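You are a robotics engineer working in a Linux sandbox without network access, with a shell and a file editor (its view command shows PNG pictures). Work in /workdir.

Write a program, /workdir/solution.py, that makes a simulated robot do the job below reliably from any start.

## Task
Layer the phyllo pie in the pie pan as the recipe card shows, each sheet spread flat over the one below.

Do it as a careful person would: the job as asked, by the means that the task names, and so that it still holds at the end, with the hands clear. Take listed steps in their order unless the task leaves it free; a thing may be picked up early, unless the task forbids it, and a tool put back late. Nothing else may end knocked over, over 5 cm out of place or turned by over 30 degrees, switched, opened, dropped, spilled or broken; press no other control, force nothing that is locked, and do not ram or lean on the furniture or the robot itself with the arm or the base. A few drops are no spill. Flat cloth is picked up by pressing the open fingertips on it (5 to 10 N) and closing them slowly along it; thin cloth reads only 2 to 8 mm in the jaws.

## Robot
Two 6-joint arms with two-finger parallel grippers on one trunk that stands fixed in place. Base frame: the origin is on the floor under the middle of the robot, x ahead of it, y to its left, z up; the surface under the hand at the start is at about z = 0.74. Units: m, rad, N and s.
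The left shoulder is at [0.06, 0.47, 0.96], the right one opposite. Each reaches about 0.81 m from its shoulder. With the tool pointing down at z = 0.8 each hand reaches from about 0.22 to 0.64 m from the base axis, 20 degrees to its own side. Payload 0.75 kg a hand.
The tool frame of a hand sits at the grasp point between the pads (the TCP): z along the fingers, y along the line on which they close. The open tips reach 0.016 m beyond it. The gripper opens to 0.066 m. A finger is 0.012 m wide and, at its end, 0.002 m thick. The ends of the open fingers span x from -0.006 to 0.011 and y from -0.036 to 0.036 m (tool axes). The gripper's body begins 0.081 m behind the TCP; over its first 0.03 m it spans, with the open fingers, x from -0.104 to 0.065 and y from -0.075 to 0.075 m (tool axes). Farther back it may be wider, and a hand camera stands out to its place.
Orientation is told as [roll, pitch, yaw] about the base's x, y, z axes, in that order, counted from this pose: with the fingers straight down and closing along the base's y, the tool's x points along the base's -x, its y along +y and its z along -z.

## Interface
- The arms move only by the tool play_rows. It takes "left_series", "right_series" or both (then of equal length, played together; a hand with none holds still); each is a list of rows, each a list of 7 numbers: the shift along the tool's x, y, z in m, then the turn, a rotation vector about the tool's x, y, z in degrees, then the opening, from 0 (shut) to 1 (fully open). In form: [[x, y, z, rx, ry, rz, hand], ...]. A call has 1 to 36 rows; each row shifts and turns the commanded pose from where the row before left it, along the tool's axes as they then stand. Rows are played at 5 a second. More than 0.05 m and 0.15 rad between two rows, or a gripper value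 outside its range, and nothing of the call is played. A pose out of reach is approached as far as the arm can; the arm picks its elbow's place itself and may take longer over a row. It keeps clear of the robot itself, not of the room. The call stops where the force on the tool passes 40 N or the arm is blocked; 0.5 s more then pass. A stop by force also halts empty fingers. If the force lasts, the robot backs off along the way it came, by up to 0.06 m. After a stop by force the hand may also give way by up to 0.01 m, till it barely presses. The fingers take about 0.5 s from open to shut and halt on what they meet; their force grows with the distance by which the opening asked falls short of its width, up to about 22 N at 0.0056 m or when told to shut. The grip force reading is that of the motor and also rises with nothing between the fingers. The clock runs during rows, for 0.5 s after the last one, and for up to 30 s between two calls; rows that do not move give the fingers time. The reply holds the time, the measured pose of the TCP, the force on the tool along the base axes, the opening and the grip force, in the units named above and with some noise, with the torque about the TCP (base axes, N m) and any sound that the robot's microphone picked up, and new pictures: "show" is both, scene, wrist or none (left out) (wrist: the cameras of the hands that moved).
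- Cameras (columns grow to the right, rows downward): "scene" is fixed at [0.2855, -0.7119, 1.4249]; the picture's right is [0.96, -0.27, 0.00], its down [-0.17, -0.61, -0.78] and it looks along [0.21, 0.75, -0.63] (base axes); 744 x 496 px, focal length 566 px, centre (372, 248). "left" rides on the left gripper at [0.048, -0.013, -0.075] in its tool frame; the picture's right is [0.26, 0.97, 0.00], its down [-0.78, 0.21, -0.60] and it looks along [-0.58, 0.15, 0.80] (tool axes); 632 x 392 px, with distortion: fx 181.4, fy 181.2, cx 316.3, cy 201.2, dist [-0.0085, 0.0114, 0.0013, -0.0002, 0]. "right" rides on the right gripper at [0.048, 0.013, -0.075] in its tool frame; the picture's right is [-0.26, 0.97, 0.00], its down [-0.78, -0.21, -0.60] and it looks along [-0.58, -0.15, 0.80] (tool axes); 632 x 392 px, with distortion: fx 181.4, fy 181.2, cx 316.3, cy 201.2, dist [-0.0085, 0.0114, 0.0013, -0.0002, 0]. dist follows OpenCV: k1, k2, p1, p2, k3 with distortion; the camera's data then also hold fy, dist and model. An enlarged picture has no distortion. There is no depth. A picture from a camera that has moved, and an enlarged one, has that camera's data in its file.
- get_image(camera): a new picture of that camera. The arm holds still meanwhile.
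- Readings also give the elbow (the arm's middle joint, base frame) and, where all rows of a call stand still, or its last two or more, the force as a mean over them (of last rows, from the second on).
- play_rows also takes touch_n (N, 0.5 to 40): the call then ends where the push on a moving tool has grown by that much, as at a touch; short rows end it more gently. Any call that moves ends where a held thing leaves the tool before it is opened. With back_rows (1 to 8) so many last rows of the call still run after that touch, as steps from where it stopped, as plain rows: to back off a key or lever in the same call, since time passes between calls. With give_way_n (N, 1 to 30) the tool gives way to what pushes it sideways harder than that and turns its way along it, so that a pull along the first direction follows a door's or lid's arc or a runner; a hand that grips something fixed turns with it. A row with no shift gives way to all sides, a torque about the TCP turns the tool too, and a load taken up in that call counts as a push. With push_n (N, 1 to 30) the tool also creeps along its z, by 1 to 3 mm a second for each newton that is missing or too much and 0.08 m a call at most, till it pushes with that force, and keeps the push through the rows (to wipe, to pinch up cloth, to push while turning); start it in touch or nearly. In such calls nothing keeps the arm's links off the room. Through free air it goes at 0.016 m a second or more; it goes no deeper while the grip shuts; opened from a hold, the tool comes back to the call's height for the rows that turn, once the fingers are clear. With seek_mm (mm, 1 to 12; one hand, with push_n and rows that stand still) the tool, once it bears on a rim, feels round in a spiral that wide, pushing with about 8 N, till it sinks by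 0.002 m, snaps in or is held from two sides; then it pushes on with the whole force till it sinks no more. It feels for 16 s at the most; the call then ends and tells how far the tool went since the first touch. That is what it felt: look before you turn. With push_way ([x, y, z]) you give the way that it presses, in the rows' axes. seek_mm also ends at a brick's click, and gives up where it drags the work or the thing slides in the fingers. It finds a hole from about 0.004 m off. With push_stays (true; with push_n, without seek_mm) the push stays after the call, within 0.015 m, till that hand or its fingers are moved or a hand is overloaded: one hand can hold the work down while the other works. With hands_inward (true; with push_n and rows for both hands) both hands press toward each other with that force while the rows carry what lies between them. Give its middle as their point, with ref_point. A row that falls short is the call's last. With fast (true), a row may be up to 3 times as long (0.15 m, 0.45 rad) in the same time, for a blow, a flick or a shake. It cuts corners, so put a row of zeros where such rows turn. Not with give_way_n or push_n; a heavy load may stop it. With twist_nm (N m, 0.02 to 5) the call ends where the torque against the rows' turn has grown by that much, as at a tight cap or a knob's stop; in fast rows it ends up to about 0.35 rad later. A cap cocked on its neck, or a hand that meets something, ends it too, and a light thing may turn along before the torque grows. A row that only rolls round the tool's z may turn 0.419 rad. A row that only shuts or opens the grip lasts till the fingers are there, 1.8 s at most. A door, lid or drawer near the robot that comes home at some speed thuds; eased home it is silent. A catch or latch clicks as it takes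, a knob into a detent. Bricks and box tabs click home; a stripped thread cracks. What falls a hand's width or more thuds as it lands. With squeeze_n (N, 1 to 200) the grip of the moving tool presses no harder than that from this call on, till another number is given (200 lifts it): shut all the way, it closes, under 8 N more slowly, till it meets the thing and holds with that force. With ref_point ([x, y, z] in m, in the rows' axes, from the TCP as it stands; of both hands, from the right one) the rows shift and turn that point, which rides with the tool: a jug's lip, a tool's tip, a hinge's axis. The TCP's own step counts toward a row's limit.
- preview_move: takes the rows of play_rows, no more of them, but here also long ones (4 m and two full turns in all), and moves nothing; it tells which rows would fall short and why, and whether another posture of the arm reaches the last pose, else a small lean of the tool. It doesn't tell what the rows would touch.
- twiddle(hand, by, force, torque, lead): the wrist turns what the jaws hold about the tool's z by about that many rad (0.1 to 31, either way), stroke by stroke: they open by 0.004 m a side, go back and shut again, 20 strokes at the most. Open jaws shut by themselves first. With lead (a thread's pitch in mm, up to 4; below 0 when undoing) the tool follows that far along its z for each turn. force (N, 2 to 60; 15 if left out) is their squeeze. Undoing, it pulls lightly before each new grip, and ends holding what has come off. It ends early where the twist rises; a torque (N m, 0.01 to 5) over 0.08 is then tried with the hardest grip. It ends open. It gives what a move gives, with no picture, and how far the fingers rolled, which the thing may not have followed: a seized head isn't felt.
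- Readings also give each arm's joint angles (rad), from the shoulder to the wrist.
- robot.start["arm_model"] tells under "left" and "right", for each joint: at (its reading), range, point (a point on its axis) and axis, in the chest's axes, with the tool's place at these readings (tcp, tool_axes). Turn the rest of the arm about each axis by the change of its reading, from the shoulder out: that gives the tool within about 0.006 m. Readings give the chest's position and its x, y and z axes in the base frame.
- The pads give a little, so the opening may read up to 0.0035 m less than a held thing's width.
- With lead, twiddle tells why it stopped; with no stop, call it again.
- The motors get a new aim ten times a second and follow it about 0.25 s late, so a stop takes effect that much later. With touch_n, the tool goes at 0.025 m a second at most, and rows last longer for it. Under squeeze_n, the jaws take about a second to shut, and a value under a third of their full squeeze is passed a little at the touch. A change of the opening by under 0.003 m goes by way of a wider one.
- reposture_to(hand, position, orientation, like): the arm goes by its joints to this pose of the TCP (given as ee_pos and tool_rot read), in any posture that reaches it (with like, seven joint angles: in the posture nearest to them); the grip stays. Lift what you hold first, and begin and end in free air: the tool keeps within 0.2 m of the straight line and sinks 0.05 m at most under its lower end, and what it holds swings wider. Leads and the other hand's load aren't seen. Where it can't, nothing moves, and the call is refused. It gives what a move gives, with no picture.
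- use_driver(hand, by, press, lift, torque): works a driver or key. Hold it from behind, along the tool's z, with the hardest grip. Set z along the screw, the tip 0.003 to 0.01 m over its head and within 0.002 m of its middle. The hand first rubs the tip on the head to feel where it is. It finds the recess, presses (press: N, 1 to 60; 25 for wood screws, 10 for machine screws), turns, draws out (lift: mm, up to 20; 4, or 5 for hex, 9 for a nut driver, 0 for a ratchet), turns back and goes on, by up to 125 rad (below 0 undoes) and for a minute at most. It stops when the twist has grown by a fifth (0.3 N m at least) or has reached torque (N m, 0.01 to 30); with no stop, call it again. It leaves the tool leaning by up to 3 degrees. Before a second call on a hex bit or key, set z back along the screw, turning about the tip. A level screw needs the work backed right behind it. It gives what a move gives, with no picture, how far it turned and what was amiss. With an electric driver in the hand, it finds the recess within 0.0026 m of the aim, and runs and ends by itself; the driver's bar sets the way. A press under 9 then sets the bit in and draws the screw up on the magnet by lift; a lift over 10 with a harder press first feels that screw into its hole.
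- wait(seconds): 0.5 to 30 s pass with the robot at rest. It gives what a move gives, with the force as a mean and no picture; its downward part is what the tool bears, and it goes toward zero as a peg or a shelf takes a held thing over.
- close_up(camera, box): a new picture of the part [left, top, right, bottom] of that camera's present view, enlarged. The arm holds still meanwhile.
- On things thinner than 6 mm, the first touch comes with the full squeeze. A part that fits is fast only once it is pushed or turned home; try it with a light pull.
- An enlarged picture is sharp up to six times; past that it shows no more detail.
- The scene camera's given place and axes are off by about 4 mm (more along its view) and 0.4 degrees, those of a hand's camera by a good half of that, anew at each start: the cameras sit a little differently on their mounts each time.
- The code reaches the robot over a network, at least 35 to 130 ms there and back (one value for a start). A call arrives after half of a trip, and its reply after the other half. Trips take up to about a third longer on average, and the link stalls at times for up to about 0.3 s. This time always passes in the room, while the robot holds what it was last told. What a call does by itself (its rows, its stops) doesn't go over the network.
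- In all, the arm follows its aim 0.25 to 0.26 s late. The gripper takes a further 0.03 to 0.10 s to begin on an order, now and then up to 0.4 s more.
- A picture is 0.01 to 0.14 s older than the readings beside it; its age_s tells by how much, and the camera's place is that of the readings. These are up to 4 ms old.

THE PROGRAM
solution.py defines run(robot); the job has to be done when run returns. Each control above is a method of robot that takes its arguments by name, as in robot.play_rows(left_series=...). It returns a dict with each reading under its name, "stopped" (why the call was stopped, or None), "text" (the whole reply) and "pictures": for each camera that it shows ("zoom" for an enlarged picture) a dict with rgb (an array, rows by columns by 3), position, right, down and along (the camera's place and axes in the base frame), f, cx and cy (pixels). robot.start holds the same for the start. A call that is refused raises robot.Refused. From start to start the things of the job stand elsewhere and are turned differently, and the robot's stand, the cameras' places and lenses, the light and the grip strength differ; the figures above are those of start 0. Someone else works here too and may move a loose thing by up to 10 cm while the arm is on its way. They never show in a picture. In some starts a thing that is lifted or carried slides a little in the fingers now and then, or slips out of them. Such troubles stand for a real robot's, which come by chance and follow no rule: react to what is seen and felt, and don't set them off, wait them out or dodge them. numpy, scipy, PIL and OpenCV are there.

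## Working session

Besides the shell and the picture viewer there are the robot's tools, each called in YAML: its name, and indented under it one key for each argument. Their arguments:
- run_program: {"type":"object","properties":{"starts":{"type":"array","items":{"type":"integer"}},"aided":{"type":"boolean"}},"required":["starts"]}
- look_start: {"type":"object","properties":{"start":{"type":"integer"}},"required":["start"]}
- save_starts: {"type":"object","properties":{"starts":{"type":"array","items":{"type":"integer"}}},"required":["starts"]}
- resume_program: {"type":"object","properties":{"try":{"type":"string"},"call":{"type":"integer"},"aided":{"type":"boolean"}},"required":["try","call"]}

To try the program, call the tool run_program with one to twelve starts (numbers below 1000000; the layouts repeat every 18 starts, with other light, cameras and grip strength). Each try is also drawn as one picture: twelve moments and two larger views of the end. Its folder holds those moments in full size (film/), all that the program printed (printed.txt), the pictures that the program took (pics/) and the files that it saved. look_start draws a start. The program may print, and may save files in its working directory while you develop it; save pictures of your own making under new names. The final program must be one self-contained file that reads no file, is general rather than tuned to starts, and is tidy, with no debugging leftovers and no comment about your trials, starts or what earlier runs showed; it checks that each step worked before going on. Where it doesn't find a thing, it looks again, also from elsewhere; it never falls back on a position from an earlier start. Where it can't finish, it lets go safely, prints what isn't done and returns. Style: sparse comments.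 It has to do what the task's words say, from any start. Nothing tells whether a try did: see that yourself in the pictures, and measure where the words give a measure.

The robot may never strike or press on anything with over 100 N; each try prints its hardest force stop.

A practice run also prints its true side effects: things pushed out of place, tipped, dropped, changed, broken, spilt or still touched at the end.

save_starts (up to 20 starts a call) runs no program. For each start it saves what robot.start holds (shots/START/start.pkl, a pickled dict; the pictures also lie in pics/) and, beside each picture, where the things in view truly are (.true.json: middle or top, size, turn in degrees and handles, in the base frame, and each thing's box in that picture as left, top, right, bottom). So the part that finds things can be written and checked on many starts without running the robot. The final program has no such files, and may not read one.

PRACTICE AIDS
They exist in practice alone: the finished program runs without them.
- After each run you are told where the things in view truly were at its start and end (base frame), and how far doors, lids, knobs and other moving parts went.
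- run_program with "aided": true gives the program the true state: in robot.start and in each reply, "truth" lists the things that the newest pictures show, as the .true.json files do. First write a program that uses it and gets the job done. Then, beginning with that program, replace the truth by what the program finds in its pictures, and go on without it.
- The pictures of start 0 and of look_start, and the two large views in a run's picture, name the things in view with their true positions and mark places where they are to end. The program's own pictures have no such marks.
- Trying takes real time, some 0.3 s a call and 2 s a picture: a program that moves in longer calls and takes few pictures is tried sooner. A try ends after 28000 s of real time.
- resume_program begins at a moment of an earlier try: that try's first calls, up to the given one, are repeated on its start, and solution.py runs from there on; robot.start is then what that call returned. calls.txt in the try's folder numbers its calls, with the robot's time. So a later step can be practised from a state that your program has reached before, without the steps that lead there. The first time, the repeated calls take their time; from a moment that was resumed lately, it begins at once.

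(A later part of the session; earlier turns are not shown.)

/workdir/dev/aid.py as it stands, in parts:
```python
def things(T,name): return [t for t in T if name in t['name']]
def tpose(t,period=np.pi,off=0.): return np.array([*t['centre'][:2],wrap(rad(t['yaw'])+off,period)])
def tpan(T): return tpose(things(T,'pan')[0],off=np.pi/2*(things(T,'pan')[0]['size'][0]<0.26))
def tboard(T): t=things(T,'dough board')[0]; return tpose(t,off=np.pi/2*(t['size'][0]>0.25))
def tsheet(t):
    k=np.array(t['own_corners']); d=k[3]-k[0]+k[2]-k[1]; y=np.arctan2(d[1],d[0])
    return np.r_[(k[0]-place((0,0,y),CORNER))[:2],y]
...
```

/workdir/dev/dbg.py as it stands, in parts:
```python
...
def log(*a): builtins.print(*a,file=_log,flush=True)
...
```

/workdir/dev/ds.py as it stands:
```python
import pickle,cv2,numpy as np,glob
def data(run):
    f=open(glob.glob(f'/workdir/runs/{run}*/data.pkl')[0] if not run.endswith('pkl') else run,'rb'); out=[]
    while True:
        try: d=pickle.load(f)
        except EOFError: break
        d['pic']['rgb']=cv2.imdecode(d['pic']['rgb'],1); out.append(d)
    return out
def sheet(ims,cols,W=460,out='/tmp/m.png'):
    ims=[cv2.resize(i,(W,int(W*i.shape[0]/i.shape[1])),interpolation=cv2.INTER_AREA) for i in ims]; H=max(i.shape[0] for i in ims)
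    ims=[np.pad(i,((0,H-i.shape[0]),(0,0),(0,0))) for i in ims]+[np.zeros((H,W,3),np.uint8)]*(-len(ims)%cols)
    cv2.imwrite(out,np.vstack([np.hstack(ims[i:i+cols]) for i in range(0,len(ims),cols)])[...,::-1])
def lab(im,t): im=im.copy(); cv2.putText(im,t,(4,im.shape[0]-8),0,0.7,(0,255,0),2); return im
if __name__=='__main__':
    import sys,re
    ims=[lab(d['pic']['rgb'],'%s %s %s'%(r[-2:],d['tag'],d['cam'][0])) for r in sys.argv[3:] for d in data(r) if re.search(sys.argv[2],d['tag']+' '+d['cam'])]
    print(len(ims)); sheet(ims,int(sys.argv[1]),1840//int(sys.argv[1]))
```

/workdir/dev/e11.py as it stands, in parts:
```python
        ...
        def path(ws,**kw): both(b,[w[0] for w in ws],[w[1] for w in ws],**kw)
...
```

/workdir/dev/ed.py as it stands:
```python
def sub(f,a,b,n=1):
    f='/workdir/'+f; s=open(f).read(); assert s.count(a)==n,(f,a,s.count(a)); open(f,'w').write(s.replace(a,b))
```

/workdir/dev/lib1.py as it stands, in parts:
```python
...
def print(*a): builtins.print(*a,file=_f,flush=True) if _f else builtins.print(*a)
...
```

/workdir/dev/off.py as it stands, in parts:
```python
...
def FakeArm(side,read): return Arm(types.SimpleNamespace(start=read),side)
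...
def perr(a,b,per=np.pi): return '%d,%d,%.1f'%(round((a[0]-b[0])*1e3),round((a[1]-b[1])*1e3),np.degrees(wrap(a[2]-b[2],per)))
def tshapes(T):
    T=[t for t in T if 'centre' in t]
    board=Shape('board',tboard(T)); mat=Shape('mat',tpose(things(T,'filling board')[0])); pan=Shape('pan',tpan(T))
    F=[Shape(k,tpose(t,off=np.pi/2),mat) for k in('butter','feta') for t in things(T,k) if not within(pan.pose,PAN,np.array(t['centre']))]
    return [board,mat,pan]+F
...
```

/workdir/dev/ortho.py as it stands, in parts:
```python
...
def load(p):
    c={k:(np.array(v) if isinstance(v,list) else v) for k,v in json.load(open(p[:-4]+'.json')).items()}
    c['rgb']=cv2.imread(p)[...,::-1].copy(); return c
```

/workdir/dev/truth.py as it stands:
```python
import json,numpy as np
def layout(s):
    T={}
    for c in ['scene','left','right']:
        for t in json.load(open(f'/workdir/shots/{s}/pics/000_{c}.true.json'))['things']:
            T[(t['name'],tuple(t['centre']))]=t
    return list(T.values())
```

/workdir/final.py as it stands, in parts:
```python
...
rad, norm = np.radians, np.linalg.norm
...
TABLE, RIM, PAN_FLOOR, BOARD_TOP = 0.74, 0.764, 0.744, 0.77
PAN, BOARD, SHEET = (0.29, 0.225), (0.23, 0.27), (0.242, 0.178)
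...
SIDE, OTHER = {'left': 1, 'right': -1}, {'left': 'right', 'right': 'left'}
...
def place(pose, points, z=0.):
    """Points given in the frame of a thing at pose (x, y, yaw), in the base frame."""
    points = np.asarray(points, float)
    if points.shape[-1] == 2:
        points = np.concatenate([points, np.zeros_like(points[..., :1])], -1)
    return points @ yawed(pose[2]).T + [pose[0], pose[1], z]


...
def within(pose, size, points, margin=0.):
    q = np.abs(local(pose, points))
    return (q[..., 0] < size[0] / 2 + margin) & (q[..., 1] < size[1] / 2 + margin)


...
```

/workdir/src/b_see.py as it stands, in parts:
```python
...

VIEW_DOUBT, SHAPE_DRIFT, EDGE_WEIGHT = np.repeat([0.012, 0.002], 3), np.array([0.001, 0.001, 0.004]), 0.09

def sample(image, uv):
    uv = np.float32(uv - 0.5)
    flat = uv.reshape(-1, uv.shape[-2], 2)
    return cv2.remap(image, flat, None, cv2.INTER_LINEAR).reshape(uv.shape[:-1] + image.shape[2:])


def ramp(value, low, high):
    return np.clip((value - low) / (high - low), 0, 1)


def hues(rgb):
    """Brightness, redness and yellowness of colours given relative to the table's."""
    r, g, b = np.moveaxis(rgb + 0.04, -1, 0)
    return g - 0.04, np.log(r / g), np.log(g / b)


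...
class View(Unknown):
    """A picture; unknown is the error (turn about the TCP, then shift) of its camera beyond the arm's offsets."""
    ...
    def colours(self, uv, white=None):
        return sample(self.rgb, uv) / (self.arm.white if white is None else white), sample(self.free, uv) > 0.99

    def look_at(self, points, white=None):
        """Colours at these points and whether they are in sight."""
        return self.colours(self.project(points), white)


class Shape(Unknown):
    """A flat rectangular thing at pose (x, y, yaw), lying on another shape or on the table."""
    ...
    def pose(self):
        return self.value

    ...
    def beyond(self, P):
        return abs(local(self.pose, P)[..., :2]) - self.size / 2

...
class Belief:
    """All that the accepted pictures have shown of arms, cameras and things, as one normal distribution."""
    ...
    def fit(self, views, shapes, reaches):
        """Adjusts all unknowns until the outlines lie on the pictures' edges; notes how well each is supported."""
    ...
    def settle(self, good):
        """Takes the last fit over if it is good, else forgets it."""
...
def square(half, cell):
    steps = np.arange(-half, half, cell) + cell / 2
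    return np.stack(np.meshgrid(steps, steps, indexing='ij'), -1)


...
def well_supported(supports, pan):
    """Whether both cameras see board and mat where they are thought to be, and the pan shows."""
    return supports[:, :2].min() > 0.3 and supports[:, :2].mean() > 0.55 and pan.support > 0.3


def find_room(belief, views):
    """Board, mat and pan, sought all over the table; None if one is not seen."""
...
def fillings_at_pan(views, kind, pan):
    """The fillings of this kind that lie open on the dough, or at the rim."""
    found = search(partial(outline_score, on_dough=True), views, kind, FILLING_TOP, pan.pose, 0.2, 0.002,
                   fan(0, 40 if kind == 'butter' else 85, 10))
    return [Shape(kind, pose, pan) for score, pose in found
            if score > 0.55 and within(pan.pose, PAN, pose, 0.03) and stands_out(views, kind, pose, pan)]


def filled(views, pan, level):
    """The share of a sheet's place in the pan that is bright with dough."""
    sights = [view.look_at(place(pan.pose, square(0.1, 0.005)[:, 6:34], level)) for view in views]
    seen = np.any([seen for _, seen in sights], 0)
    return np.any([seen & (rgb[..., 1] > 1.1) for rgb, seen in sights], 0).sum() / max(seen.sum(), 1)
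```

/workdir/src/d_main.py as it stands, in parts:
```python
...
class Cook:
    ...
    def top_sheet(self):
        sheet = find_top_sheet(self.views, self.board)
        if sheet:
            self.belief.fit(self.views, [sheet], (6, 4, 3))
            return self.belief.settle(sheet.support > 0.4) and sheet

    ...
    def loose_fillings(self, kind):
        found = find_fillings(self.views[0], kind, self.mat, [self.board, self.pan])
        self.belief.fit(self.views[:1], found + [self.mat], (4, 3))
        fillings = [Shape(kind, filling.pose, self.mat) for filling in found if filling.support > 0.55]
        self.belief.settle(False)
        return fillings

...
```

```bash
cd /workdir && ls runs/045_start135 runs/045_start135/pics; cat runs/045_start135/log.txt; cat dev/h1.py; cat dev/off.py; cat dev/aid.py dev/dbg.py; cat dev/drop.py
```

```text
runs/045_start135:
calls.txt
data.pkl
drag.pkl
film
film.png
log.txt
pics
printed.txt
rows.txt
solution.py

runs/045_start135/pics:
000_left.json
000_left.png
000_right.json
000_right.png
000_scene.json
000_scene.png
006_left.json
006_left.png
007_right.json
007_right.png
012_left.json
012_left.png
013_right.json
013_right.png
019_left.json
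019_left.png
020_right.json
020_right.png
026_left.json
026_left.png
027_right.json
027_right.png
  OUTLOOK 3
room pan 0,8,0 board ? mat ?
Stopped: cannot see a sheet on the board. Not done: sheet, butter, sheet, feta, sheet.
end t 22 1.00 -78,-321 -13 | 1.00 -70,-287 -13 | 1.00 -61,-252 -13
exec(open('/workdir/dev/off.py').read())
import pickle,glob
def first(f,k=2):
    fh=open(f,'rb'); out=[]
    try:
        while len(out)<k:
            d=pickle.load(fh)
            if 'survey' in d['tag']: d['pic']['rgb']=cv2.imdecode(d['pic']['rgb'],1); out.append(d)
    except EOFError: pass
    return out
if __name__=='__main__':
  R={}
  for f in sorted(glob.glob('/workdir/runs/0[34]*/data.pkl')):
    n=int(f.split('start')[1].split('/')[0]); D=first(f)
    if len(D)<2: continue
    for d in D:
        v=view(d,{}); T=[t for t in d['truth'] if 'sheet' in t['name']]
        if not T: continue
        rgb,seen=v.look_at(place(tsheet(T[1%len(T)]),square(0.06,0.005),0.77),1.); R[n,d['cam'][0]]=np.r_[v.arm.white,np.median(rgb[seen],0)]
  print(len(R)); A=np.array(list(R.values())); K=list(R)
  for i in list(np.argsort(A[:,1])[:6])+list(np.argsort(A[:,1])[-12:]): print(K[i],A[i].round(),np.array(hues(A[i,3:]/A[i,:3])).round(2).tolist())
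  H=np.array(hues(A[:,3:]/A[:,:3])); print(np.percentile(H,(0,5,50,95,100),axis=1).round(2).tolist()); print(np.percentile(np.array(hues(A[:,:3]))[1:],(0,5,50,95,100),axis=1).round(2).tolist())
import sys,time,re
sys.path.insert(0,'/workdir/dev')
for _f in('src/a_core.py','src/b_see.py','src/c_plan.py','dev/aid.py'): exec(open('/workdir/'+_f).read())
from ds import data,sheet as mont,lab
from truth import layout
np.set_printoptions(precision=1,suppress=True,linewidth=200)
import types
def FakeArm(side,read): return Arm(types.SimpleNamespace(start=read),side)
def view(d,arms): a=arms.get(d['cam']) or arms.setdefault(d['cam'],FakeArm(d['cam'],d['read'])); a.reply=d['read']; return View(d['pic'],a)
def overlay(v,shapes,k=1):
    im=cv2.resize(np.uint8(v.rgb),None,fx=k,fy=k,interpolation=cv2.INTER_CUBIC)
    for s in shapes:
        uv=v.project(place(s.pose,s.rim(v.eye()[0])[0]))
        for x in uv[(abs(uv)<2000).all(1)]: cv2.circle(im,tuple(np.int32((x*k-.5)*8)),5,{'sheet':(255,0,255),'board':(0,255,255),'pan':(255,0,0)}.get(s.kind,(0,255,0)),-1,cv2.LINE_AA,3)
    return im
def world(D,i,n):
    T={}
    for j,d in sorted(enumerate(D),key=lambda x:-abs(x[0]-i)):
        for name in {t['name'] for t in d['truth']}:
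            new=[t for t in d['truth'] if t['name']==name]
            if len(new)>=len(T.get(name,[])): T[name]=new
    for t in layout(n%18):
        if t['name'] not in T: T[t['name']]=[t]
    return sum(T.values(),[])
def perr(a,b,per=np.pi): return '%d,%d,%.1f'%(round((a[0]-b[0])*1e3),round((a[1]-b[1])*1e3),np.degrees(wrap(a[2]-b[2],per)))
def tshapes(T):
    T=[t for t in T if 'centre' in t]
    board=Shape('board',tboard(T)); mat=Shape('mat',tpose(things(T,'filling board')[0])); pan=Shape('pan',tpan(T))
    F=[Shape(k,tpose(t,off=np.pi/2),mat) for k in('butter','feta') for t in things(T,k) if not within(pan.pose,PAN,np.array(t['centre']))]
    return [board,mat,pan]+F
def truefix(v,S,reaches=(12,6,3,3)):
    for s in S: s.doubt=s.doubt*1e-4
    v.doubt=v.doubt*np.repeat([1,2],3); v.supports=None; fit([v],S,reaches)
def things(T,name): return [t for t in T if name in t['name']]
def tpose(t,period=np.pi,off=0.): return np.array([*t['centre'][:2],wrap(rad(t['yaw'])+off,period)])
def tpan(T): return tpose(things(T,'pan')[0],off=np.pi/2*(things(T,'pan')[0]['size'][0]<0.26))
def tboard(T): t=things(T,'dough board')[0]; return tpose(t,off=np.pi/2*(t['size'][0]>0.25))
def tsheet(t):
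    k=np.array(t['own_corners']); d=k[3]-k[0]+k[2]-k[1]; y=np.arctan2(d[1],d[0])
    return np.r_[(k[0]-place((0,0,y),CORNER))[:2],y]
def pinfo(p,y=0.):
    a=lambda R:'%d,%d'%(round(np.degrees(np.arctan2(R[1,2],R[0,2])-y)),round(-np.degrees(np.arcsin(R[2,2]))))
    return '%s%+d c%3.0f s%s g%s e%s'%(p.side[0],p.flip,min(999,p.cost),a(p.axes[0]),a(p.axes[1]),a(p.axes[-1]))
def angles(P,stages):
    out=[]; held=None
    for R,(tip,e,slope) in zip(P.axes[1:],stages):
        n=-P.flip*R[:,1]; l=np.cross(UP,e); d=unit(np.cross(l,n)); tw=np.degrees(np.arctan2(R[:,2]@np.cross(n,d),R[:,2]@d)); held=tw if held is None else held
        out.append((np.degrees(np.arctan2(e[1],e[0])),np.degrees(np.arctan2(n@e,n[2])),np.degrees(np.arcsin(n@l)),tw-held))
    return held,np.round(out).astype(int).T
def wings(t):
    A,B,C,D=np.array(t['own_corners']); e=unit((C-A)*[1,1,0]); l=np.cross(UP,e)
    return '%d/%d'%(-(B-C)@l*1e3,(B[2]-0.744)*1e3),'%d/%d'%((D-C)@l*1e3,(D[2]-0.744)*1e3)


import builtins, pickle
np.set_printoptions(precision=4, suppress=True, linewidth=170)
_log=open('log.txt','w')
_calls=open('rows.txt','w')
def log(*a): builtins.print(*a,file=_log,flush=True)
class Tap:
    def __init__(s,r):
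        s.r=r; s.recent=[]; s.start=r.start; s.Refused=r.Refused; s.tag='start'; s.n=0; s.T=[]; s.f=open('data.pkl','wb'); s.keep(r.start); s.last=r.start
    def keep(s,rep):
        if rep.get('pictures'):
            s.T=rep.get('truth',[]); s.recent=s.recent[-3:]+[s.T]
            for k,c in rep['pictures'].items():
                pickle.dump(dict(tag=s.tag,cam=k,n=s.n,pic={**c,'rgb':cv2.imencode('.png',c['rgb'])[1]},truth=s.T,read={a:b for a,b in s.last.items() if a not in('pictures','truth','text')} if s.n else {a:b for a,b in rep.items() if a not in('pictures','truth','text')}),s.f); s.f.flush()
    def __getattr__(s,k):
        def f(**kw):
            s.n+=1; rep=getattr(s.r,k)(**kw)
            if 'left_ee_pos' in rep: s.last=rep
            s.keep(rep)
            ex=[l for l in rep.get('text','').split('\n') if l and not l.startswith(('left_','right_','chest','clock','left joints','right joints','pictures','truth','stops so far'))]
            if k in('play_rows','reposture_to') and (rep.get('stopped') or ex and 'as was asked' not in ex[0]): log('   MSG',s.n,s.tag,(str(rep.get('stopped') or '')+' '+' | '.join(ex))[:170])
            if k=='play_rows':
                h='left' if 'left_series' in kw else 'right'
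                builtins.print(s.n,s.tag,h[0],len(kw[h+'_series']),'t%.1f'%rep['clock'],'p',(np.array(rep[h+'_ee_pos'])*1e3).round().astype(int),'F',np.round(rep[h+'_ft_force']).astype(int),'w %.1f gf %.1f'%(rep[h+'_width']*1e3,rep[h+'_grasp_force']),'ask %.2f'%kw[h+'_series'][-1][6],' | '.join(ex)[:200] if ex and 'as was asked' not in ex[0] or len(ex)>1 else '',file=_calls,flush=True)
            return rep
        return f
def showk(t,pan):
    K=local(pan,np.array(t['own_corners']))-0.744*UP; d=K[3]-K[0]+K[2]-K[1]
    e=min(norm(K[i]-K[j])*1e3-n for i,j,n in ((0,1,178),(2,3,178),(0,3,242),(1,2,242),(0,2,300),(1,3,300)))
    return 'open %.2f short %d mid %d,%d yaw %d z %s'%(t['lies_open'],e,*(K.mean(0)[:2]*1e3).round(),round(np.degrees(np.arctan2(d[1],d[0]))),(K[:,2]*1e3).round().astype(int))

DROPS=dict(n=0,done={})
@hook(Cook,'put')
def _(s,go,item,grip):
    k=DROPS['done'].setdefault(item.kind,[]); arm=s.arms['left']
    if len(k)<1 and not item.at_pan:
        rng=DROPS.setdefault('rng',np.random.default_rng(int(abs(s.robot.start['left_joint angles'][0]*1e4+s.pan.pose[0]*1e5))))
        d=rng.uniform(-0.04,0.02); k.append(d)
        (p0,R0),(p1,R1)=arm.true_goal(),raised(grip.put,0.09); ts=np.linspace(0,1,200)
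        t=ts[np.argmin(abs(s.pan.beyond(p0+ts[:,None]*(p1-p0)).max(-1)-d))]
        arm.move([(p0+t*(p1-p0),R0@turn(t*turn_of(R0.T@R1)))]); arm.grip(1); arm.move([raised(arm.true_goal(),0.05)]); log('DROP',item.kind,round(d*1e3)); STATE['pre']=None
        return False
    return go()
_fip=fillings_at_pan
def fillings_at_pan(views,kind,pan):
    r=_fip(views,kind,pan); T=[t for x in ROBOT[0].recent[-2:] for t in things(x,kind) if 'centre' in t]; seen=[]
    if not DROPS['done'].get(kind): return r
    for t in T:
        c=np.array(t['centre']); b=pan.beyond(c).max()
        if b<0.04 and not any(norm(c-x)<0.005 for x in seen):
            seen.append(c); m=[f for f in r if norm(f.pose[:2]-c[:2])<0.025]
            if b>-0.04: log('  at rim',kind,'b %d z %d tilt %d'%(b*1e3,c[2]*1e3,t['tilt']),'found %s'%terr(m[0],T) if m else 'NOT FOUND')
    for f in r:
        if not any(norm(f.pose[:2]-c[:2])<0.025 for c in seen): log('  FALSE',kind,(local(pan.pose,f.pose)[:2]*1e3).round())
    return r
ROBOT=[]
@hook(Cook,'add_fillings')
def _(s,go,kind): ROBOT[:]=[s.robot]; return go()
```

View /workdir/runs/045_start135/pics/007_right.png

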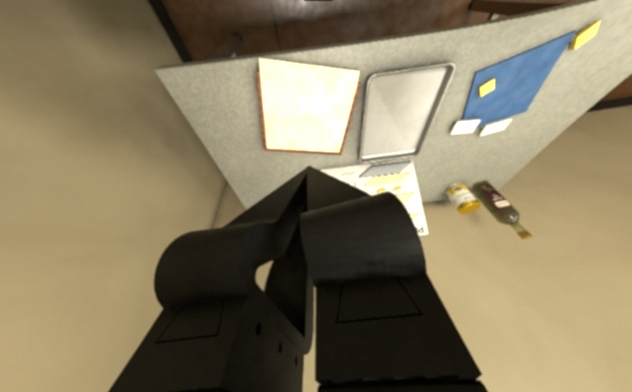

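```bash
cd /workdir && export OMP_NUM_THREADS=1 OPENBLAS_NUM_THREADS=1; python dev/h1.py; cat dev/ds.py; cat runs/045_start135/pics/007_right.json | head -c 900
```

```text
96
(70, 'l') [ 84.  82.  76. 147. 139. 110.] [1.690000057220459, 0.03999999910593033, 0.1599999964237213]
(40, 'l') [ 95.  95.  87. 163. 157. 126.] [1.649999976158142, 0.03999999910593033, 0.12999999523162842]
(45, 'r') [107.  98.  81. 184. 164. 123.] [1.6799999475479126, 0.029999999329447746, 0.10000000149011612]
(66, 'r') [ 98.  98.  91. 166. 161. 135.] [1.6299999952316284, 0.029999999329447746, 0.09000000357627869]
(36, 'r') [105. 102.  89. 182. 169. 133.] [1.6699999570846558, 0.029999999329447746, 0.10000000149011612]
(57, 'r') [107. 102.  90. 171. 159. 127.] [1.5499999523162842, 0.029999999329447746, 0.09000000357627869]
(41, 'l') [158. 140. 118. 255. 226. 171.] [1.6100000143051147, 0.0, 0.10000000149011612]
(39, 'r') [151. 141. 113. 236. 215. 159.] [1.5199999809265137, 0.019999999552965164, 0.07999999821186066]
(41, 'r') [154. 142. 118. 248. 223. 168.] [1.5700000524520874, 0.019999999552965164, 0.10000000149011612]
(126, 'r') [154. 149. 133. 250. 237. 191.] [1.590000033378601, 0.019999999552965164, 0.10000000149011612]
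(46, 'l') [165. 150. 130. 255. 234. 177.] [1.559999942779541, -0.009999999776482582, 0.12999999523162842]
(44, 'l') [163. 151. 125. 255. 245. 187.] [1.6200000047683716, -0.029999999329447746, 0.07000000029802322]
(126, 'l') [149. 152. 144. 249. 247. 208.] [1.6200000047683716, 0.019999999552965164, 0.11999999731779099]
(78, 'r') [145. 152. 142. 237. 242. 202.] [1.590000033378601, 0.029999999329447746, 0.10999999940395355]
(117, 'r') [161. 153. 131. 255. 244. 188.] [1.590000033378601, -0.0, 0.10000000149011612]
(39, 'l') [180. 167. 137. 255. 254. 190.] [1.5199999809265137, -0.07000000029802322, 0.09000000357627869]
(45, 'l') [185. 179. 160. 255. 255. 225.] [1.4299999475479126, -0.029999999329447746, 0.009999999776482582]
(135, 'r') [204. 196. 173. 255. 255. 243.] [1.2999999523162842, -0.03999999910593033, -0.07999999821186066]
[[1.3, -0.07, -0.08], [1.53, -0.01, 0.08], [1.6, 0.03, 0.11], [1.68, 0.04, 0.13], [1.72, 0.04, 0.16]]
[[-0.05, 0.02], [-0.01, 0.06], [0.05, 0.13], [0.08, 0.19], [0.12, 0.23]]
import pickle,cv2,numpy as np,glob
def data(run):
    f=open(glob.glob(f'/workdir/runs/{run}*/data.pkl')[0] if not run.endswith('pkl') else run,'rb'); out=[]
    while True:
        try: d=pickle.load(f)
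        except EOFError: break
        d['pic']['rgb']=cv2.imdecode(d['pic']['rgb'],1); out.append(d)
    return out
def sheet(ims,cols,W=460,out='/tmp/m.png'):
    ims=[cv2.resize(i,(W,int(W*i.shape[0]/i.shape[1])),interpolation=cv2.INTER_AREA) for i in ims]; H=max(i.shape[0] for i in ims)
    ims=[np.pad(i,((0,H-i.shape[0]),(0,0),(0,0))) for i in ims]+[np.zeros((H,W,3),np.uint8)]*(-len(ims)%cols)
    cv2.imwrite(out,np.vstack([np.hstack(ims[i:i+cols]) for i in range(0,len(ims),cols)])[...,::-1])
def lab(im,t): im=im.copy(); cv2.putText(im,t,(4,im.shape[0]-8),0,0.7,(0,255,0),2); return im
if __name__=='__main__':
    import sys,re
    ims=[lab(d['pic']['rgb'],'%s %s %s'%(r[-2:],d['tag'],d['cam'][0])) for r in sys.argv[3:] for d in data(r) if re.search(sys.argv[2],d['tag']+' '+d['cam'])]
    print(len(ims)); sheet(ims,int(sys.argv[1]),1840//int(sys.argv[1]))
{"position": [0.1782, -0.2342, 1.2998], "right": [0.0737, 0.9956, 0.058], "down": [0.5933, -0.0905, 0.7999], "along": [0.8016, -0.0246, -0.5973], "f": 181.4, "cx": 316.3, "cy": 201.2, "fy": 181.2, "dist": [-0.0085, 0.0114, 0.0013, -0.0002, 0], "model": "radial", "age_s": 0.113}
```

```bash
cd /workdir && cat dev/g3.py dev/g5.py; ls -la /tmp/sv_*.pkl; export OMP_NUM_THREADS=1; python - <<'E'
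import cv2,numpy as np
im=cv2.imread('runs/045_start135/pics/007_right.png')[...,::-1]
r=im[80:140,275:335].reshape(-1,3); print(np.percentile(r,(1,10,50,90),axis=0))
r=im[90:140,385:420].reshape(-1,3); print(np.percentile(r,(1,10,50,90),axis=0))
print(im[87,488],im[127,465],im[126,497],im[100,520])
E
```

```text
# builds a set of calibrated survey pairs with the fillings truly at the pan
exec(open('/workdir/dev/off.py').read())
import pickle,glob
out=[]
for f in sorted(glob.glob('/workdir/runs/%s_start*'%sys.argv[1])):
    run=f.split('/')[-1]; D=data(run); n=int(run.split('start')[1]); arms={}; B=Belief(); room=None; last=None
    for i,(a,b) in enumerate(zip(D,D[1:])):
        if not('survey' in a['tag'] and a['cam']=='left' and b['cam']=='right' and b['tag']==a['tag']): continue
        V=[view(a,arms),view(b,arms)]; T=world(D,i,n)
        if room is None: room=tshapes(T)[:3]
        s=B.fit(V,room,(25,14,8,4) if not B.parts else (10,5,3)); B.settle(True)
        tp=tpan(T); F={}
        for t in a['truth']+b['truth']:
            if t['name'].split()[0] in('butter','feta') and 'centre' in t and within(tp,PAN,np.array(t['centre']),0.045): F[tuple(t['centre'])]=t
        S={tuple(t['centre']) for t in a['truth']+b['truth'] if 'sheet' in t['name'] and within(tp,PAN,np.array(t['centre']))}
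        key=(len(S),tuple(np.round(sorted(F),2).ravel()),tuple(np.round(V[0].pivot,1)))
        if S and key!=last:
            out.append(dict(run=run,tag=a['tag'],D=[{**d,'pic':{**d['pic'],'rgb':cv2.imencode('.png',d['pic']['rgb'])[1]}} for d in(a,b)],cal=[(v.value,v.arm.offsets.value,v.arm.white) for v in V],room=[s.pose for s in room],tp=tp,F=list(F.values()),sheets=len(S)))
        last=key
pickle.dump(out,open('/tmp/sv_%s.pkl'%sys.argv[1],'wb')); print(len(out))
exec(open('/workdir/dev/g4.py').read().split("if __name__")[0])
for r in sys.argv[1:]:
    n=m=0; L=[]
    for c,V,pan in cases(r):
        if norm(pan.pose[:2]-c['tp'][:2])>0.02 or c['run'][-3:] in('t95','116'): continue
        for kind in [['butter'],['butter','feta'],['feta']][min(c['sheets'],3)-1]:
            F=fillings_at_pan(V,kind,pan); T=[(carried(tpose(t,off=np.pi/2),c['tp'],pan.pose),t) for t in c['F'] if kind in t['name']]
            for p,t in T:
                f=[f for f in F if norm(f.pose[:2]-p[:2])<0.022]; hidden=c['sheets']>(1 if kind=='butter' else 2); n+=1
                if hidden==bool(f) and pan.beyond(p).max()<0.02: print(c['run'],c['tag'],kind,'hidden but found' if f else 'not found','b%d'%(pan.beyond(p).max()*1e3))
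                if f and r!='043': L.append((abs(local(pan.pose,f[0].corners()))[:,:2]-np.array(SHEET)/2).max())
            for f in F:
                if not any(norm(f.pose[:2]-q[:2])<0.022 for q,_ in T): print('   false',c['run'],c['tag'],c['sheets'],kind,(local(pan.pose,f.pose)[:2]*1e3).round())
    print(r,n,np.sort(L)[-5:]*1e3)
-rw-r--r-- 1 agent agent 53127140 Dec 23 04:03 /tmp/sv_038.pkl
-rw-r--r-- 1 agent agent 54396847 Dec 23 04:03 /tmp/sv_039.pkl
-rw-r--r-- 1 agent agent 51695810 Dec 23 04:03 /tmp/sv_042.pkl
-rw-r--r-- 1 agent agent 42145470 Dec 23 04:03 /tmp/sv_043.pkl
[[253. 253. 224.]
 [254. 254. 229.]
 [255. 255. 241.]
 [255. 255. 253.]]
[[202. 193. 166.]
 [211. 201. 176.]
 [237. 227. 201.]
 [251. 242. 216.]]
[255 255 152] [255 255 255] [255 255 255] [110 147 184]
```

```bash
cd /workdir && cat dev/g4.py | head -30; python - <<'E'
import sys; sys.path.insert(0,'dev')
from ed import sub
sub('src/b_see.py',"""        return sample(self.rgb, uv) / (self.arm.white if white is None else white), sample(self.free, uv) > 0.99
""","""        raw = sample(self.rgb, uv)
        rgb = raw / (self.arm.white if white is None else white)
        return rgb + ramp(raw, 245, 254) * (BURNT_OUT - rgb).clip(0), sample(self.free, uv) > 0.99
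""")
sub('src/b_see.py',"""VIEW_DOUBT, SHAPE""","""# What an overexposed pixel is taken for, relative to the table's colour: between dough and feta.
BURNT_OUT = np.float32((1.62, 1.6, 1.47))
VIEW_DOUBT, SHAPE""")
E
```

```text
exec(open('/workdir/dev/off.py').read())
import pickle
def cases(r):
    for c in pickle.load(open('/tmp/sv_%s.pkl'%r,'rb')):
        V=[]
        for d,(val,off,white) in zip(c['D'],c['cal']):
            d['pic']['rgb']=cv2.imdecode(d['pic']['rgb'],1); a=FakeArm(d['cam'],d['read']); a.white=white; a.offsets.value=off; v=View(d['pic'],a); v.value=val; V.append(v)
        yield c,V,Shape('pan',c['room'][2])
if __name__=='__main__':
  for r in sys.argv[1:]:
    good={'butter':[],'feta':[]}; bad={'butter':[],'feta':[]}; t0=time.time(); k=0
    for c,V,pan in cases(r):
        for kind in [['butter'],['butter','feta'],['feta']][min(c['sheets'],3)-1]:
            found=search(partial(outline_score,on_dough=True),V,kind,FILLING_TOP,pan.pose,0.2,0.002,fan(0,40 if kind=='butter' else 85,10)); k+=1
            found=[(s,p,yellower(V,kind,p,pan)/TINTS[kind]) for s,p in found[:6] if within(pan.pose,PAN,p,0.035)]
            T=[(carried(tpose(t,off=np.pi/2),c['tp'],pan.pose),t) for t in c['F'] if kind in t['name']]
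            for p,t in T:
                m=[f for f in found if norm(f[1][:2]-p[:2])<0.022]; b=pan.beyond(p).max()
                if b<-0.042 and m and m[0][0]>0.55 and m[0][2]>1.1: good[kind].append((m[0][0],m[0][2]))
                elif b<0.03: print(c['run'],c['tag'],c['sheets'],kind,'b%d t%d'%(b*1e3,t['tilt']),'s%.2f y%.1f %s'%(m[0][0],m[0][2],perr(m[0][1],p,np.pi/2)) if m else 'NONE')
            for s,p,y in found:
                if not any(norm(p[:2]-q[:2])<0.022 for q,_ in T) and s>0.33 and y>0.5: print('   false',c['run'],c['tag'],c['sheets'],kind,(local(pan.pose,p)[:2]*1e3).round(),'s%.2f y%.1f'%(s,y))
    print({k:(len(v),np.round(np.min(v,0),2).tolist()) for k,v in good.items() if v},(time.time()-t0)/k)
```

```bash
cd /workdir && cat > dev/h2.py <<'E'
# exposure test: python dev/h2.py RUN leftG rightG
exec(open('/workdir/dev/off.py').read()); exec(open('/workdir/src/d_main.py').read())
import pickle,collections
r=sys.argv[1]; G=[float(x) for x in sys.argv[2:4]]; C=pickle.load(open('/tmp/sv_%s.pkl'%r,'rb')); rng=np.random.default_rng(0); cnt=collections.Counter(); seen=set()
def gain(im,g): 
    x=cv2.imdecode(im,1).astype(np.float32)
    if g<1: x=x+rng.normal(0,2.5*np.sqrt(1/g**2-1),x.shape)
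    return np.uint8((x*g).clip(0,255))
for c in C:
    V=[]; arms={}
    for d,(val,off,white),g in zip(c['D'],c['cal'],G):
        k=g/white[1] if g else 1; d['pic']['rgb']=gain(d['pic']['rgb'],k); a=FakeArm(d['cam'],d['read']); a.white=white*k; a.offsets.value=a.offsets.guess=off; v=View(d['pic'],a); v.value=v.guess=val; V.append(v)
    cook=Cook.__new__(Cook); cook.views=V; cook.belief=Belief(); cook.level=PAN_FLOOR+0.003
    cook.room=cook.board,cook.mat,cook.pan=[Shape(k,p) for k,p in zip(('board','mat','pan'),c['room'])]
    msg=[]; T=c['D'][0]['truth']+c['D'][1]['truth']
    if c['run'] not in seen:
        seen.add(c['run']); W=[View(d['pic'],FakeArm(d['cam'],d['read'])) for d in c['D']]; room=find_room(Belief(),W); cnt['room']+=1
        if not room or norm(room[2].pose[:2]-c['tp'][:2])>0.02: msg.append('NO ROOM')
    sup=cook.belief.fit(V,cook.room,(10,5,3)); cook.belief.settle(True)
    if not well_supported(sup,cook.pan): msg.append('unsupported %s'%sup.round(2).tolist())
    if c['sheets']<3:
        s=cook.top_sheet(); S=[tsheet(t) for t in T if 'sheet' in t['name'] and 'own_corners' in t and not within(c['tp'],PAN,np.array(t['centre']))]
        t=max(S,key=lambda p:p[1]); cnt['sheet']+=1
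        if not s or norm(s.pose[:2]-t[:2])>0.016: msg.append('SHEET %s'%(perr(s.pose,t) if s else None))
    for kind in('butter','feta'):
        n=len({tuple(t['centre']) for t in things(T,kind) if 'centre' in t and not within(c['tp'],PAN,np.array(t['centre']),0.02)}); m=len(cook.loose_fillings(kind)); cnt['loose']+=1
        if n!=m: msg.append('loose %s %d of %d'%(kind,m,n))
    for kind in [['butter'],['butter','feta'],['feta']][min(c['sheets'],3)-1]:
        n=len([t for t in c['F'] if kind in t['name']])*(c['sheets']<=(1 if kind=='butter' else 2)); m=len(fillings_at_pan(V,kind,cook.pan)); cnt['pan']+=1
        if n!=m: msg.append('pan %s %d of %d'%(kind,m,n))
    f=filled(V,cook.pan,cook.level)
    if f<0.8: msg.append('filled %.2f'%f)
    if msg: print(c['run'][9:],c['tag'][:2],c['sheets'],'; '.join(msg))
print(cnt)
E
export OMP_NUM_THREADS=1 OPENBLAS_NUM_THREADS=1; (python dev/h2.py 042 210 0 > /tmp/a.txt 2>&1 &  python dev/h2.py 042 0 210 > /tmp/b.txt 2>&1; wait); cut -c1-150 /tmp/a.txt | tail -40; echo; cut -c1-150 /tmp/b.txt | tail -40
```

```text
57 30 2 pan feta 0 of 2
60 26 2 pan feta 0 of 1
60 30 2 pan feta 0 of 2
61 11 1 loose butter 3 of 1
61 26 2 loose butter 1 of 0
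61 30 2 loose butter 1 of 0
61 34 2 loose butter 1 of 0
66 06 1 loose butter 1 of 2; loose feta 3 of 2
66 26 2 loose feta 2 of 1; pan feta 0 of 1
66 30 2 pan feta 0 of 2
67 11 1 loose butter 0 of 1
67 26 2 pan feta 0 of 1
67 30 2 pan feta 0 of 2
68 11 1 loose butter 0 of 1
68 21 2 loose butter 6 of 0
68 26 2 pan feta 0 of 1
68 30 2 pan feta 0 of 2
69 06 1 loose butter 3 of 2
69 15 1 loose butter 4 of 0
69 26 2 pan feta 0 of 1
69 30 2 pan feta 1 of 2
69 36 3 loose butter 2 of 0
70 11 1 loose butter 3 of 1
70 15 1 loose butter 3 of 1
70 19 1 loose butter 1 of 0
70 20 1 loose butter 2 of 0
70 25 2 loose butter 2 of 0
70 30 2 loose butter 2 of 0; pan feta 0 of 1
70 34 2 pan feta 0 of 2
70 40 3 loose butter 3 of 0
78 06 1 loose butter 1 of 2
78 11 1 loose butter 0 of 1
78 26 2 pan feta 0 of 1
87 06 1 loose butter 1 of 2
87 30 2 pan feta 1 of 2
95 06 1 loose butter 1 of 2
95 15 1 loose butter 0 of 1
95 30 2 pan feta 0 of 1
95 34 2 pan feta 1 of 2
Counter({'loose': 184, 'pan': 130, 'sheet': 80, 'room': 12})

57 26 2 pan feta 0 of 1
66 06 1 loose feta 3 of 2
66 11 1 loose feta 3 of 2
66 21 2 loose feta 3 of 2
66 26 2 pan feta 0 of 1
66 30 2 pan feta 0 of 2
67 26 2 pan feta 0 of 1
67 30 2 pan feta 0 of 2
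68 26 2 pan feta 0 of 1
78 26 2 pan feta 0 of 1
95 30 2 pan feta 0 of 1
Counter({'loose': 184, 'pan': 130, 'sheet': 80, 'room': 12})
```

save_starts:
  starts: [2001,2002,2003,2004,2005,2006,2007,2008,2009,2010,2011,2012,2013,2014,2015,2016,2017,2018,2019,2020]

```text
shots/2001: start.pkl, pics/000_scene.true.json, pics/000_right.true.json, pics/000_left.true.json
shots/2002: start.pkl, pics/000_scene.true.json, pics/000_right.true.json, pics/000_left.true.json
shots/2003: start.pkl, pics/000_scene.true.json, pics/000_right.true.json, pics/000_left.true.json
shots/2004: start.pkl, pics/000_scene.true.json, pics/000_right.true.json, pics/000_left.true.json
shots/2005: start.pkl, pics/000_scene.true.json, pics/000_right.true.json, pics/000_left.true.json
shots/2006: start.pkl, pics/000_scene.true.json, pics/000_right.true.json, pics/000_left.true.json
shots/2007: start.pkl, pics/000_scene.true.json, pics/000_right.true.json, pics/000_left.true.json
shots/2008: start.pkl, pics/000_scene.true.json, pics/000_right.true.json, pics/000_left.true.json
shots/2009: start.pkl, pics/000_scene.true.json, pics/000_right.true.json, pics/000_left.true.json
shots/2010: start.pkl, pics/000_scene.true.json, pics/000_right.true.json, pics/000_left.true.json
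shots/2011: start.pkl, pics/000_scene.true.json, pics/000_right.true.json, pics/000_left.true.json
shots/2012: start.pkl, pics/000_scene.true.json, pics/000_right.true.json, pics/000_left.true.json
shots/2013: start.pkl, pics/000_scene.true.json, pics/000_right.true.json, pics/000_left.true.json
shots/2014: start.pkl, pics/000_scene.true.json, pics/000_right.true.json, pics/000_left.true.json
shots/2015: start.pkl, pics/000_scene.true.json, pics/000_right.true.json, pics/000_left.true.json
shots/2016: start.pkl, pics/000_scene.true.json, pics/000_right.true.json, pics/000_left.true.json
shots/2017: start.pkl, pics/000_scene.true.json, pics/000_right.true.json, pics/000_left.true.json
shots/2018: start.pkl, pics/000_scene.true.json, pics/000_right.true.json, pics/000_left.true.json
shots/2019: start.pkl, pics/000_scene.true.json, pics/000_right.true.json, pics/000_left.true.json
shots/2020: start.pkl, pics/000_scene.true.json, pics/000_right.true.json, pics/000_left.true.json
```

```bash
cd /workdir; export OMP_NUM_THREADS=1 OPENBLAS_NUM_THREADS=1; (python dev/h2.py 042 0 0 > /tmp/a.txt 2>&1 &  python dev/h2.py 042 190 0 > /tmp/b.txt 2>&1; wait); cut -c1-150 /tmp/a.txt | tail -20; echo; cut -c1-150 /tmp/b.txt | tail -30
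```

```text
66 06 1 loose feta 3 of 2
66 11 1 loose feta 3 of 2
66 21 2 loose feta 3 of 2
Counter({'loose': 184, 'pan': 130, 'sheet': 80, 'room': 12})

57 26 2 pan feta 0 of 1
57 30 2 pan feta 0 of 2
60 26 2 pan feta 0 of 1
66 06 1 loose butter 0 of 2; loose feta 3 of 2
66 21 2 loose feta 3 of 2
67 06 1 loose butter 1 of 2
67 11 1 loose butter 0 of 1
68 11 1 loose butter 0 of 1
68 26 2 pan feta 0 of 1
70 06 1 loose butter 1 of 2
70 30 2 pan feta 0 of 1
70 34 2 pan feta 0 of 2
78 06 1 loose butter 0 of 2
78 11 1 loose butter 0 of 1
95 06 1 loose butter 1 of 2
95 15 1 loose butter 0 of 1
Counter({'loose': 184, 'pan': 130, 'sheet': 80, 'room': 12})
```

save_starts:
  starts: [2021,2022,2023,2024,2025,2026,2027,2028,2029,2030,2031,2032,2033,2034,2035,2036,2037,2038,2039,2040]

```text
shots/2021: start.pkl, pics/000_scene.true.json, pics/000_right.true.json, pics/000_left.true.json
shots/2022: start.pkl, pics/000_scene.true.json, pics/000_right.true.json, pics/000_left.true.json
shots/2023: start.pkl, pics/000_scene.true.json, pics/000_right.true.json, pics/000_left.true.json
shots/2024: start.pkl, pics/000_scene.true.json, pics/000_right.true.json, pics/000_left.true.json
shots/2025: start.pkl, pics/000_scene.true.json, pics/000_right.true.json, pics/000_left.true.json
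shots/2026: start.pkl, pics/000_scene.true.json, pics/000_right.true.json, pics/000_left.true.json
shots/2027: start.pkl, pics/000_scene.true.json, pics/000_right.true.json, pics/000_left.true.json
shots/2028: start.pkl, pics/000_scene.true.json, pics/000_right.true.json, pics/000_left.true.json
shots/2029: start.pkl, pics/000_scene.true.json, pics/000_right.true.json, pics/000_left.true.json
shots/2030: start.pkl, pics/000_scene.true.json, pics/000_right.true.json, pics/000_left.true.json
shots/2031: start.pkl, pics/000_scene.true.json, pics/000_right.true.json, pics/000_left.true.json
shots/2032: start.pkl, pics/000_scene.true.json, pics/000_right.true.json, pics/000_left.true.json
shots/2033: start.pkl, pics/000_scene.true.json, pics/000_right.true.json, pics/000_left.true.json
shots/2034: start.pkl, pics/000_scene.true.json, pics/000_right.true.json, pics/000_left.true.json
shots/2035: start.pkl, pics/000_scene.true.json, pics/000_right.true.json, pics/000_left.true.json
shots/2036: start.pkl, pics/000_scene.true.json, pics/000_right.true.json, pics/000_left.true.json
shots/2037: start.pkl, pics/000_scene.true.json, pics/000_right.true.json, pics/000_left.true.json
shots/2038: start.pkl, pics/000_scene.true.json, pics/000_right.true.json, pics/000_left.true.json
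shots/2039: start.pkl, pics/000_scene.true.json, pics/000_right.true.json, pics/000_left.true.json
shots/2040: start.pkl, pics/000_scene.true.json, pics/000_right.true.json, pics/000_left.true.json
```

save_starts:
  starts: [2041,2042,2043,2044,2045,2046,2047,2048,2049,2050,2051,2052,2053,2054,2055,2056,2057,2058,2059,2060]

```text
shots/2041: start.pkl, pics/000_scene.true.json, pics/000_right.true.json, pics/000_left.true.json
shots/2042: start.pkl, pics/000_scene.true.json, pics/000_right.true.json, pics/000_left.true.json
shots/2043: start.pkl, pics/000_scene.true.json, pics/000_right.true.json, pics/000_left.true.json
shots/2044: start.pkl, pics/000_scene.true.json, pics/000_right.true.json, pics/000_left.true.json
shots/2045: start.pkl, pics/000_scene.true.json, pics/000_right.true.json, pics/000_left.true.json
shots/2046: start.pkl, pics/000_scene.true.json, pics/000_right.true.json, pics/000_left.true.json
shots/2047: start.pkl, pics/000_scene.true.json, pics/000_right.true.json, pics/000_left.true.json
shots/2048: start.pkl, pics/000_scene.true.json, pics/000_right.true.json, pics/000_left.true.json
shots/2049: start.pkl, pics/000_scene.true.json, pics/000_right.true.json, pics/000_left.true.json
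shots/2050: start.pkl, pics/000_scene.true.json, pics/000_right.true.json, pics/000_left.true.json
shots/2051: start.pkl, pics/000_scene.true.json, pics/000_right.true.json, pics/000_left.true.json
shots/2052: start.pkl, pics/000_scene.true.json, pics/000_right.true.json, pics/000_left.true.json
shots/2053: start.pkl, pics/000_scene.true.json, pics/000_right.true.json, pics/000_left.true.json
shots/2054: start.pkl, pics/000_scene.true.json, pics/000_right.true.json, pics/000_left.true.json
shots/2055: start.pkl, pics/000_scene.true.json, pics/000_right.true.json, pics/000_left.true.json
shots/2056: start.pkl, pics/000_scene.true.json, pics/000_right.true.json, pics/000_left.true.json
shots/2057: start.pkl, pics/000_scene.true.json, pics/000_right.true.json, pics/000_left.true.json
shots/2058: start.pkl, pics/000_scene.true.json, pics/000_right.true.json, pics/000_left.true.json
shots/2059: start.pkl, pics/000_scene.true.json, pics/000_right.true.json, pics/000_left.true.json
shots/2060: start.pkl, pics/000_scene.true.json, pics/000_right.true.json, pics/000_left.true.json
```

save_starts:
  starts: [2061,2062,2063,2064,2065,2066,2067,2068,2069,2070,2071,2072,2073,2074,2075,2076,2077,2078,2079,2080]

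```text
shots/2061: start.pkl, pics/000_scene.true.json, pics/000_right.true.json, pics/000_left.true.json
shots/2062: start.pkl, pics/000_scene.true.json, pics/000_right.true.json, pics/000_left.true.json
shots/2063: start.pkl, pics/000_scene.true.json, pics/000_right.true.json, pics/000_left.true.json
shots/2064: start.pkl, pics/000_scene.true.json, pics/000_right.true.json, pics/000_left.true.json
shots/2065: start.pkl, pics/000_scene.true.json, pics/000_right.true.json, pics/000_left.true.json
shots/2066: start.pkl, pics/000_scene.true.json, pics/000_right.true.json, pics/000_left.true.json
shots/2067: start.pkl, pics/000_scene.true.json, pics/000_right.true.json, pics/000_left.true.json
shots/2068: start.pkl, pics/000_scene.true.json, pics/000_right.true.json, pics/000_left.true.json
shots/2069: start.pkl, pics/000_scene.true.json, pics/000_right.true.json, pics/000_left.true.json
shots/2070: start.pkl, pics/000_scene.true.json, pics/000_right.true.json, pics/000_left.true.json
shots/2071: start.pkl, pics/000_scene.true.json, pics/000_right.true.json, pics/000_left.true.json
shots/2072: start.pkl, pics/000_scene.true.json, pics/000_right.true.json, pics/000_left.true.json
shots/2073: start.pkl, pics/000_scene.true.json, pics/000_right.true.json, pics/000_left.true.json
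shots/2074: start.pkl, pics/000_scene.true.json, pics/000_right.true.json, pics/000_left.true.json
shots/2075: start.pkl, pics/000_scene.true.json, pics/000_right.true.json, pics/000_left.true.json
shots/2076: start.pkl, pics/000_scene.true.json, pics/000_right.true.json, pics/000_left.true.json
shots/2077: start.pkl, pics/000_scene.true.json, pics/000_right.true.json, pics/000_left.true.json
shots/2078: start.pkl, pics/000_scene.true.json, pics/000_right.true.json, pics/000_left.true.json
shots/2079: start.pkl, pics/000_scene.true.json, pics/000_right.true.json, pics/000_left.true.json
shots/2080: start.pkl, pics/000_scene.true.json, pics/000_right.true.json, pics/000_left.true.json
```

save_starts:
  starts: [2081,2082,2083,2084,2085,2086,2087,2088,2089,2090,2091,2092,2093,2094,2095,2096,2097,2098,2099,2100]

```text
shots/2081: start.pkl, pics/000_scene.true.json, pics/000_right.true.json, pics/000_left.true.json
shots/2082: start.pkl, pics/000_scene.true.json, pics/000_right.true.json, pics/000_left.true.json
shots/2083: start.pkl, pics/000_scene.true.json, pics/000_right.true.json, pics/000_left.true.json
shots/2084: start.pkl, pics/000_scene.true.json, pics/000_right.true.json, pics/000_left.true.json
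shots/2085: start.pkl, pics/000_scene.true.json, pics/000_right.true.json, pics/000_left.true.json
shots/2086: start.pkl, pics/000_scene.true.json, pics/000_right.true.json, pics/000_left.true.json
shots/2087: start.pkl, pics/000_scene.true.json, pics/000_right.true.json, pics/000_left.true.json
shots/2088: start.pkl, pics/000_scene.true.json, pics/000_right.true.json, pics/000_left.true.json
shots/2089: start.pkl, pics/000_scene.true.json, pics/000_right.true.json, pics/000_left.true.json
shots/2090: start.pkl, pics/000_scene.true.json, pics/000_right.true.json, pics/000_left.true.json
shots/2091: start.pkl, pics/000_scene.true.json, pics/000_right.true.json, pics/000_left.true.json
shots/2092: start.pkl, pics/000_scene.true.json, pics/000_right.true.json, pics/000_left.true.json
shots/2093: start.pkl, pics/000_scene.true.json, pics/000_right.true.json, pics/000_left.true.json
shots/2094: start.pkl, pics/000_scene.true.json, pics/000_right.true.json, pics/000_left.true.json
shots/2095: start.pkl, pics/000_scene.true.json, pics/000_right.true.json, pics/000_left.true.json
shots/2096: start.pkl, pics/000_scene.true.json, pics/000_right.true.json, pics/000_left.true.json
shots/2097: start.pkl, pics/000_scene.true.json, pics/000_right.true.json, pics/000_left.true.json
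shots/2098: start.pkl, pics/000_scene.true.json, pics/000_right.true.json, pics/000_left.true.json
shots/2099: start.pkl, pics/000_scene.true.json, pics/000_right.true.json, pics/000_left.true.json
shots/2100: start.pkl, pics/000_scene.true.json, pics/000_right.true.json, pics/000_left.true.json
```

```bash
cd /workdir; export OMP_NUM_THREADS=1 OPENBLAS_NUM_THREADS=1; cat > dev/h3.py <<'E'
exec(open('/workdir/dev/off.py').read())
import pickle,glob,os
R={}
for f in glob.glob('/workdir/shots/*/start.pkl'):
    n=int(f.split('/')[-2]); s=pickle.load(open(f,'rb'))
    for side in SIDE:
        v=View(s['pictures'][side],FakeArm(side,s)); rgb,seen=v.look_at(place((0.48,0,0),square(0.45,0.01)[27:63],TABLE),1.); x=rgb[seen]
        _,r,y=hues(x); x=x[(abs(r-0.05)<0.13)&(abs(y-0.12)<0.16)&(x[:,1]>40)]
        h=np.histogram(np.log(x[:,1]),60,(np.log(40),np.log(256))); k=gaussian_filter1d(h[0]*1.,1.5).argmax()
        R[n,side[0]]=np.exp(h[1][k:k+2].mean()),v.arm.white[1],seen.mean()
K=sorted(R,key=lambda k:R[k][0]); print(len(K)); print([(k,round(R[k][0]),round(float(R[k][1]))) for k in K[:10]]); print([(k,round(R[k][0]),round(float(R[k][1]))) for k in K[-24:]]); print(np.percentile([R[k][0] for k in K],(1,5,25,50,75,95,99)))
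print(R.get((45,'l')),R.get((39,'l')),R.get((70,'l')))
E
python dev/h3.py
```

```text
256
[((2099, 'l'), 67, 94), ((2025, 'l'), 80, 78), ((2100, 'r'), 91, 103), ((2036, 'r'), 91, 116), ((2024, 'l'), 91, 88), ((2091, 'r'), 97, 102), ((2029, 'l'), 97, 96), ((2089, 'r'), 97, 103), ((2079, 'l'), 97, 86), ((123456, 'r'), 97, 105)]
[((2018, 'r'), 191, 160), ((6, 'r'), 191, 126), ((2072, 'r'), 191, 161), ((2004, 'r'), 191, 131), ((2032, 'r'), 191, 121), ((2043, 'r'), 191, 128), ((2092, 'r'), 191, 116), ((2055, 'r'), 191, 125), ((2015, 'r'), 191, 154), ((2031, 'r'), 197, 135), ((2075, 'r'), 197, 135), ((2023, 'r'), 197, 134), ((2063, 'r'), 197, 151), ((2088, 'r'), 197, 141), ((2067, 'r'), 197, 175), ((2049, 'r'), 197, 129), ((2007, 'r'), 197, 131), ((2086, 'r'), 197, 127), ((2050, 'r'), 209, 133), ((2038, 'r'), 209, 162), ((2025, 'r'), 209, 141), ((9, 'r'), 216, 140), ((2040, 'r'), 223, 154), ((10, 'r'), 252, 158)]
[ 90.8  99.6 109.3 123.7 149.  196.8 212.3]
None None None
```

```bash
cd /workdir; export OMP_NUM_THREADS=1 OPENBLAS_NUM_THREADS=1; cat > dev/h3.py <<'E'
exec(open('/workdir/dev/off.py').read())
import pickle,glob,os
R={}
for f in glob.glob('/workdir/shots/*/start.pkl'):
    n=int(f.split('/')[-2]); s=pickle.load(open(f,'rb')); S=tshapes(layout(n%18))[:3]
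    for side in SIDE:
        P=place((0.48,0,0),square(0.45,0.01)[27:63],TABLE)
        v=View(s['pictures'][side],FakeArm(side,s)); rgb,seen=v.look_at(P,1.)
        for sh in S: seen&=sh.beyond(P).max(-1)>0.035
        R[n,side[0]]=np.median(rgb[seen],0),seen.sum()
K=sorted(R,key=lambda k:R[k][0][1]); print(len(K)); f=lambda k:'%d%s:%d'%(*k,R[k][0][1])
print(*map(f,K[:14])); print(*map(f,K[-24:])); print(np.percentile([R[k][0][1] for k in K],(1,5,25,50,75,95,99)))
E
python dev/h3.py
```

```text
Traceback (most recent call last):
  File "/workdir/dev/h3.py", line 5, in <module>
    n=int(f.split('/')[-2]); s=pickle.load(open(f,'rb')); S=tshapes(layout(n%18))[:3]
                                                            ~~~~~~~^^^^^^^^^^^^^^
  File "<string>", line 28, in tshapes
IndexError: list index out of range
```

```bash
cd /workdir; export OMP_NUM_THREADS=1 OPENBLAS_NUM_THREADS=1; cat dev/truth.py; python - <<'E'
import sys; sys.path.insert(0,'dev')
from ed import sub
sub('dev/h3.py',"S=tshapes(layout(n%18))[:3]","T=[t for t in layout(n%18) if 'centre' in t]; S=[Shape('board',tboard(T)),Shape('pan',tpan(T))]+[Shape('mat',tpose(t)) for t in things(T,'filling board')]")
E
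python dev/h3.py
```

```text
import json,numpy as np
def layout(s):
    T={}
    for c in ['scene','left','right']:
        for t in json.load(open(f'/workdir/shots/{s}/pics/000_{c}.true.json'))['things']:
            T[(t['name'],tuple(t['centre']))]=t
    return list(T.values())
256
2025l:80 2079l:90 2028r:90 2036r:91 2100r:91 2068r:91 2056r:92 2024l:92 2089r:95 2073l:95 123456r:95 2064r:95 2091r:96 2074r:97
1001r:135 5003r:135 2026l:135 2004l:136 2032l:136 7l:136 2042l:137 0r:137 2063l:137 2067r:137 2082l:138 2040r:138 0l:140 2050l:143 2067l:143 2047l:143 2081r:143 2027r:143 2023l:143 5003l:144 2072l:146 2027l:151 10r:153 2040l:156
[ 90.8  97.3 106.1 114.8 125.4 138.1 148.5]
```

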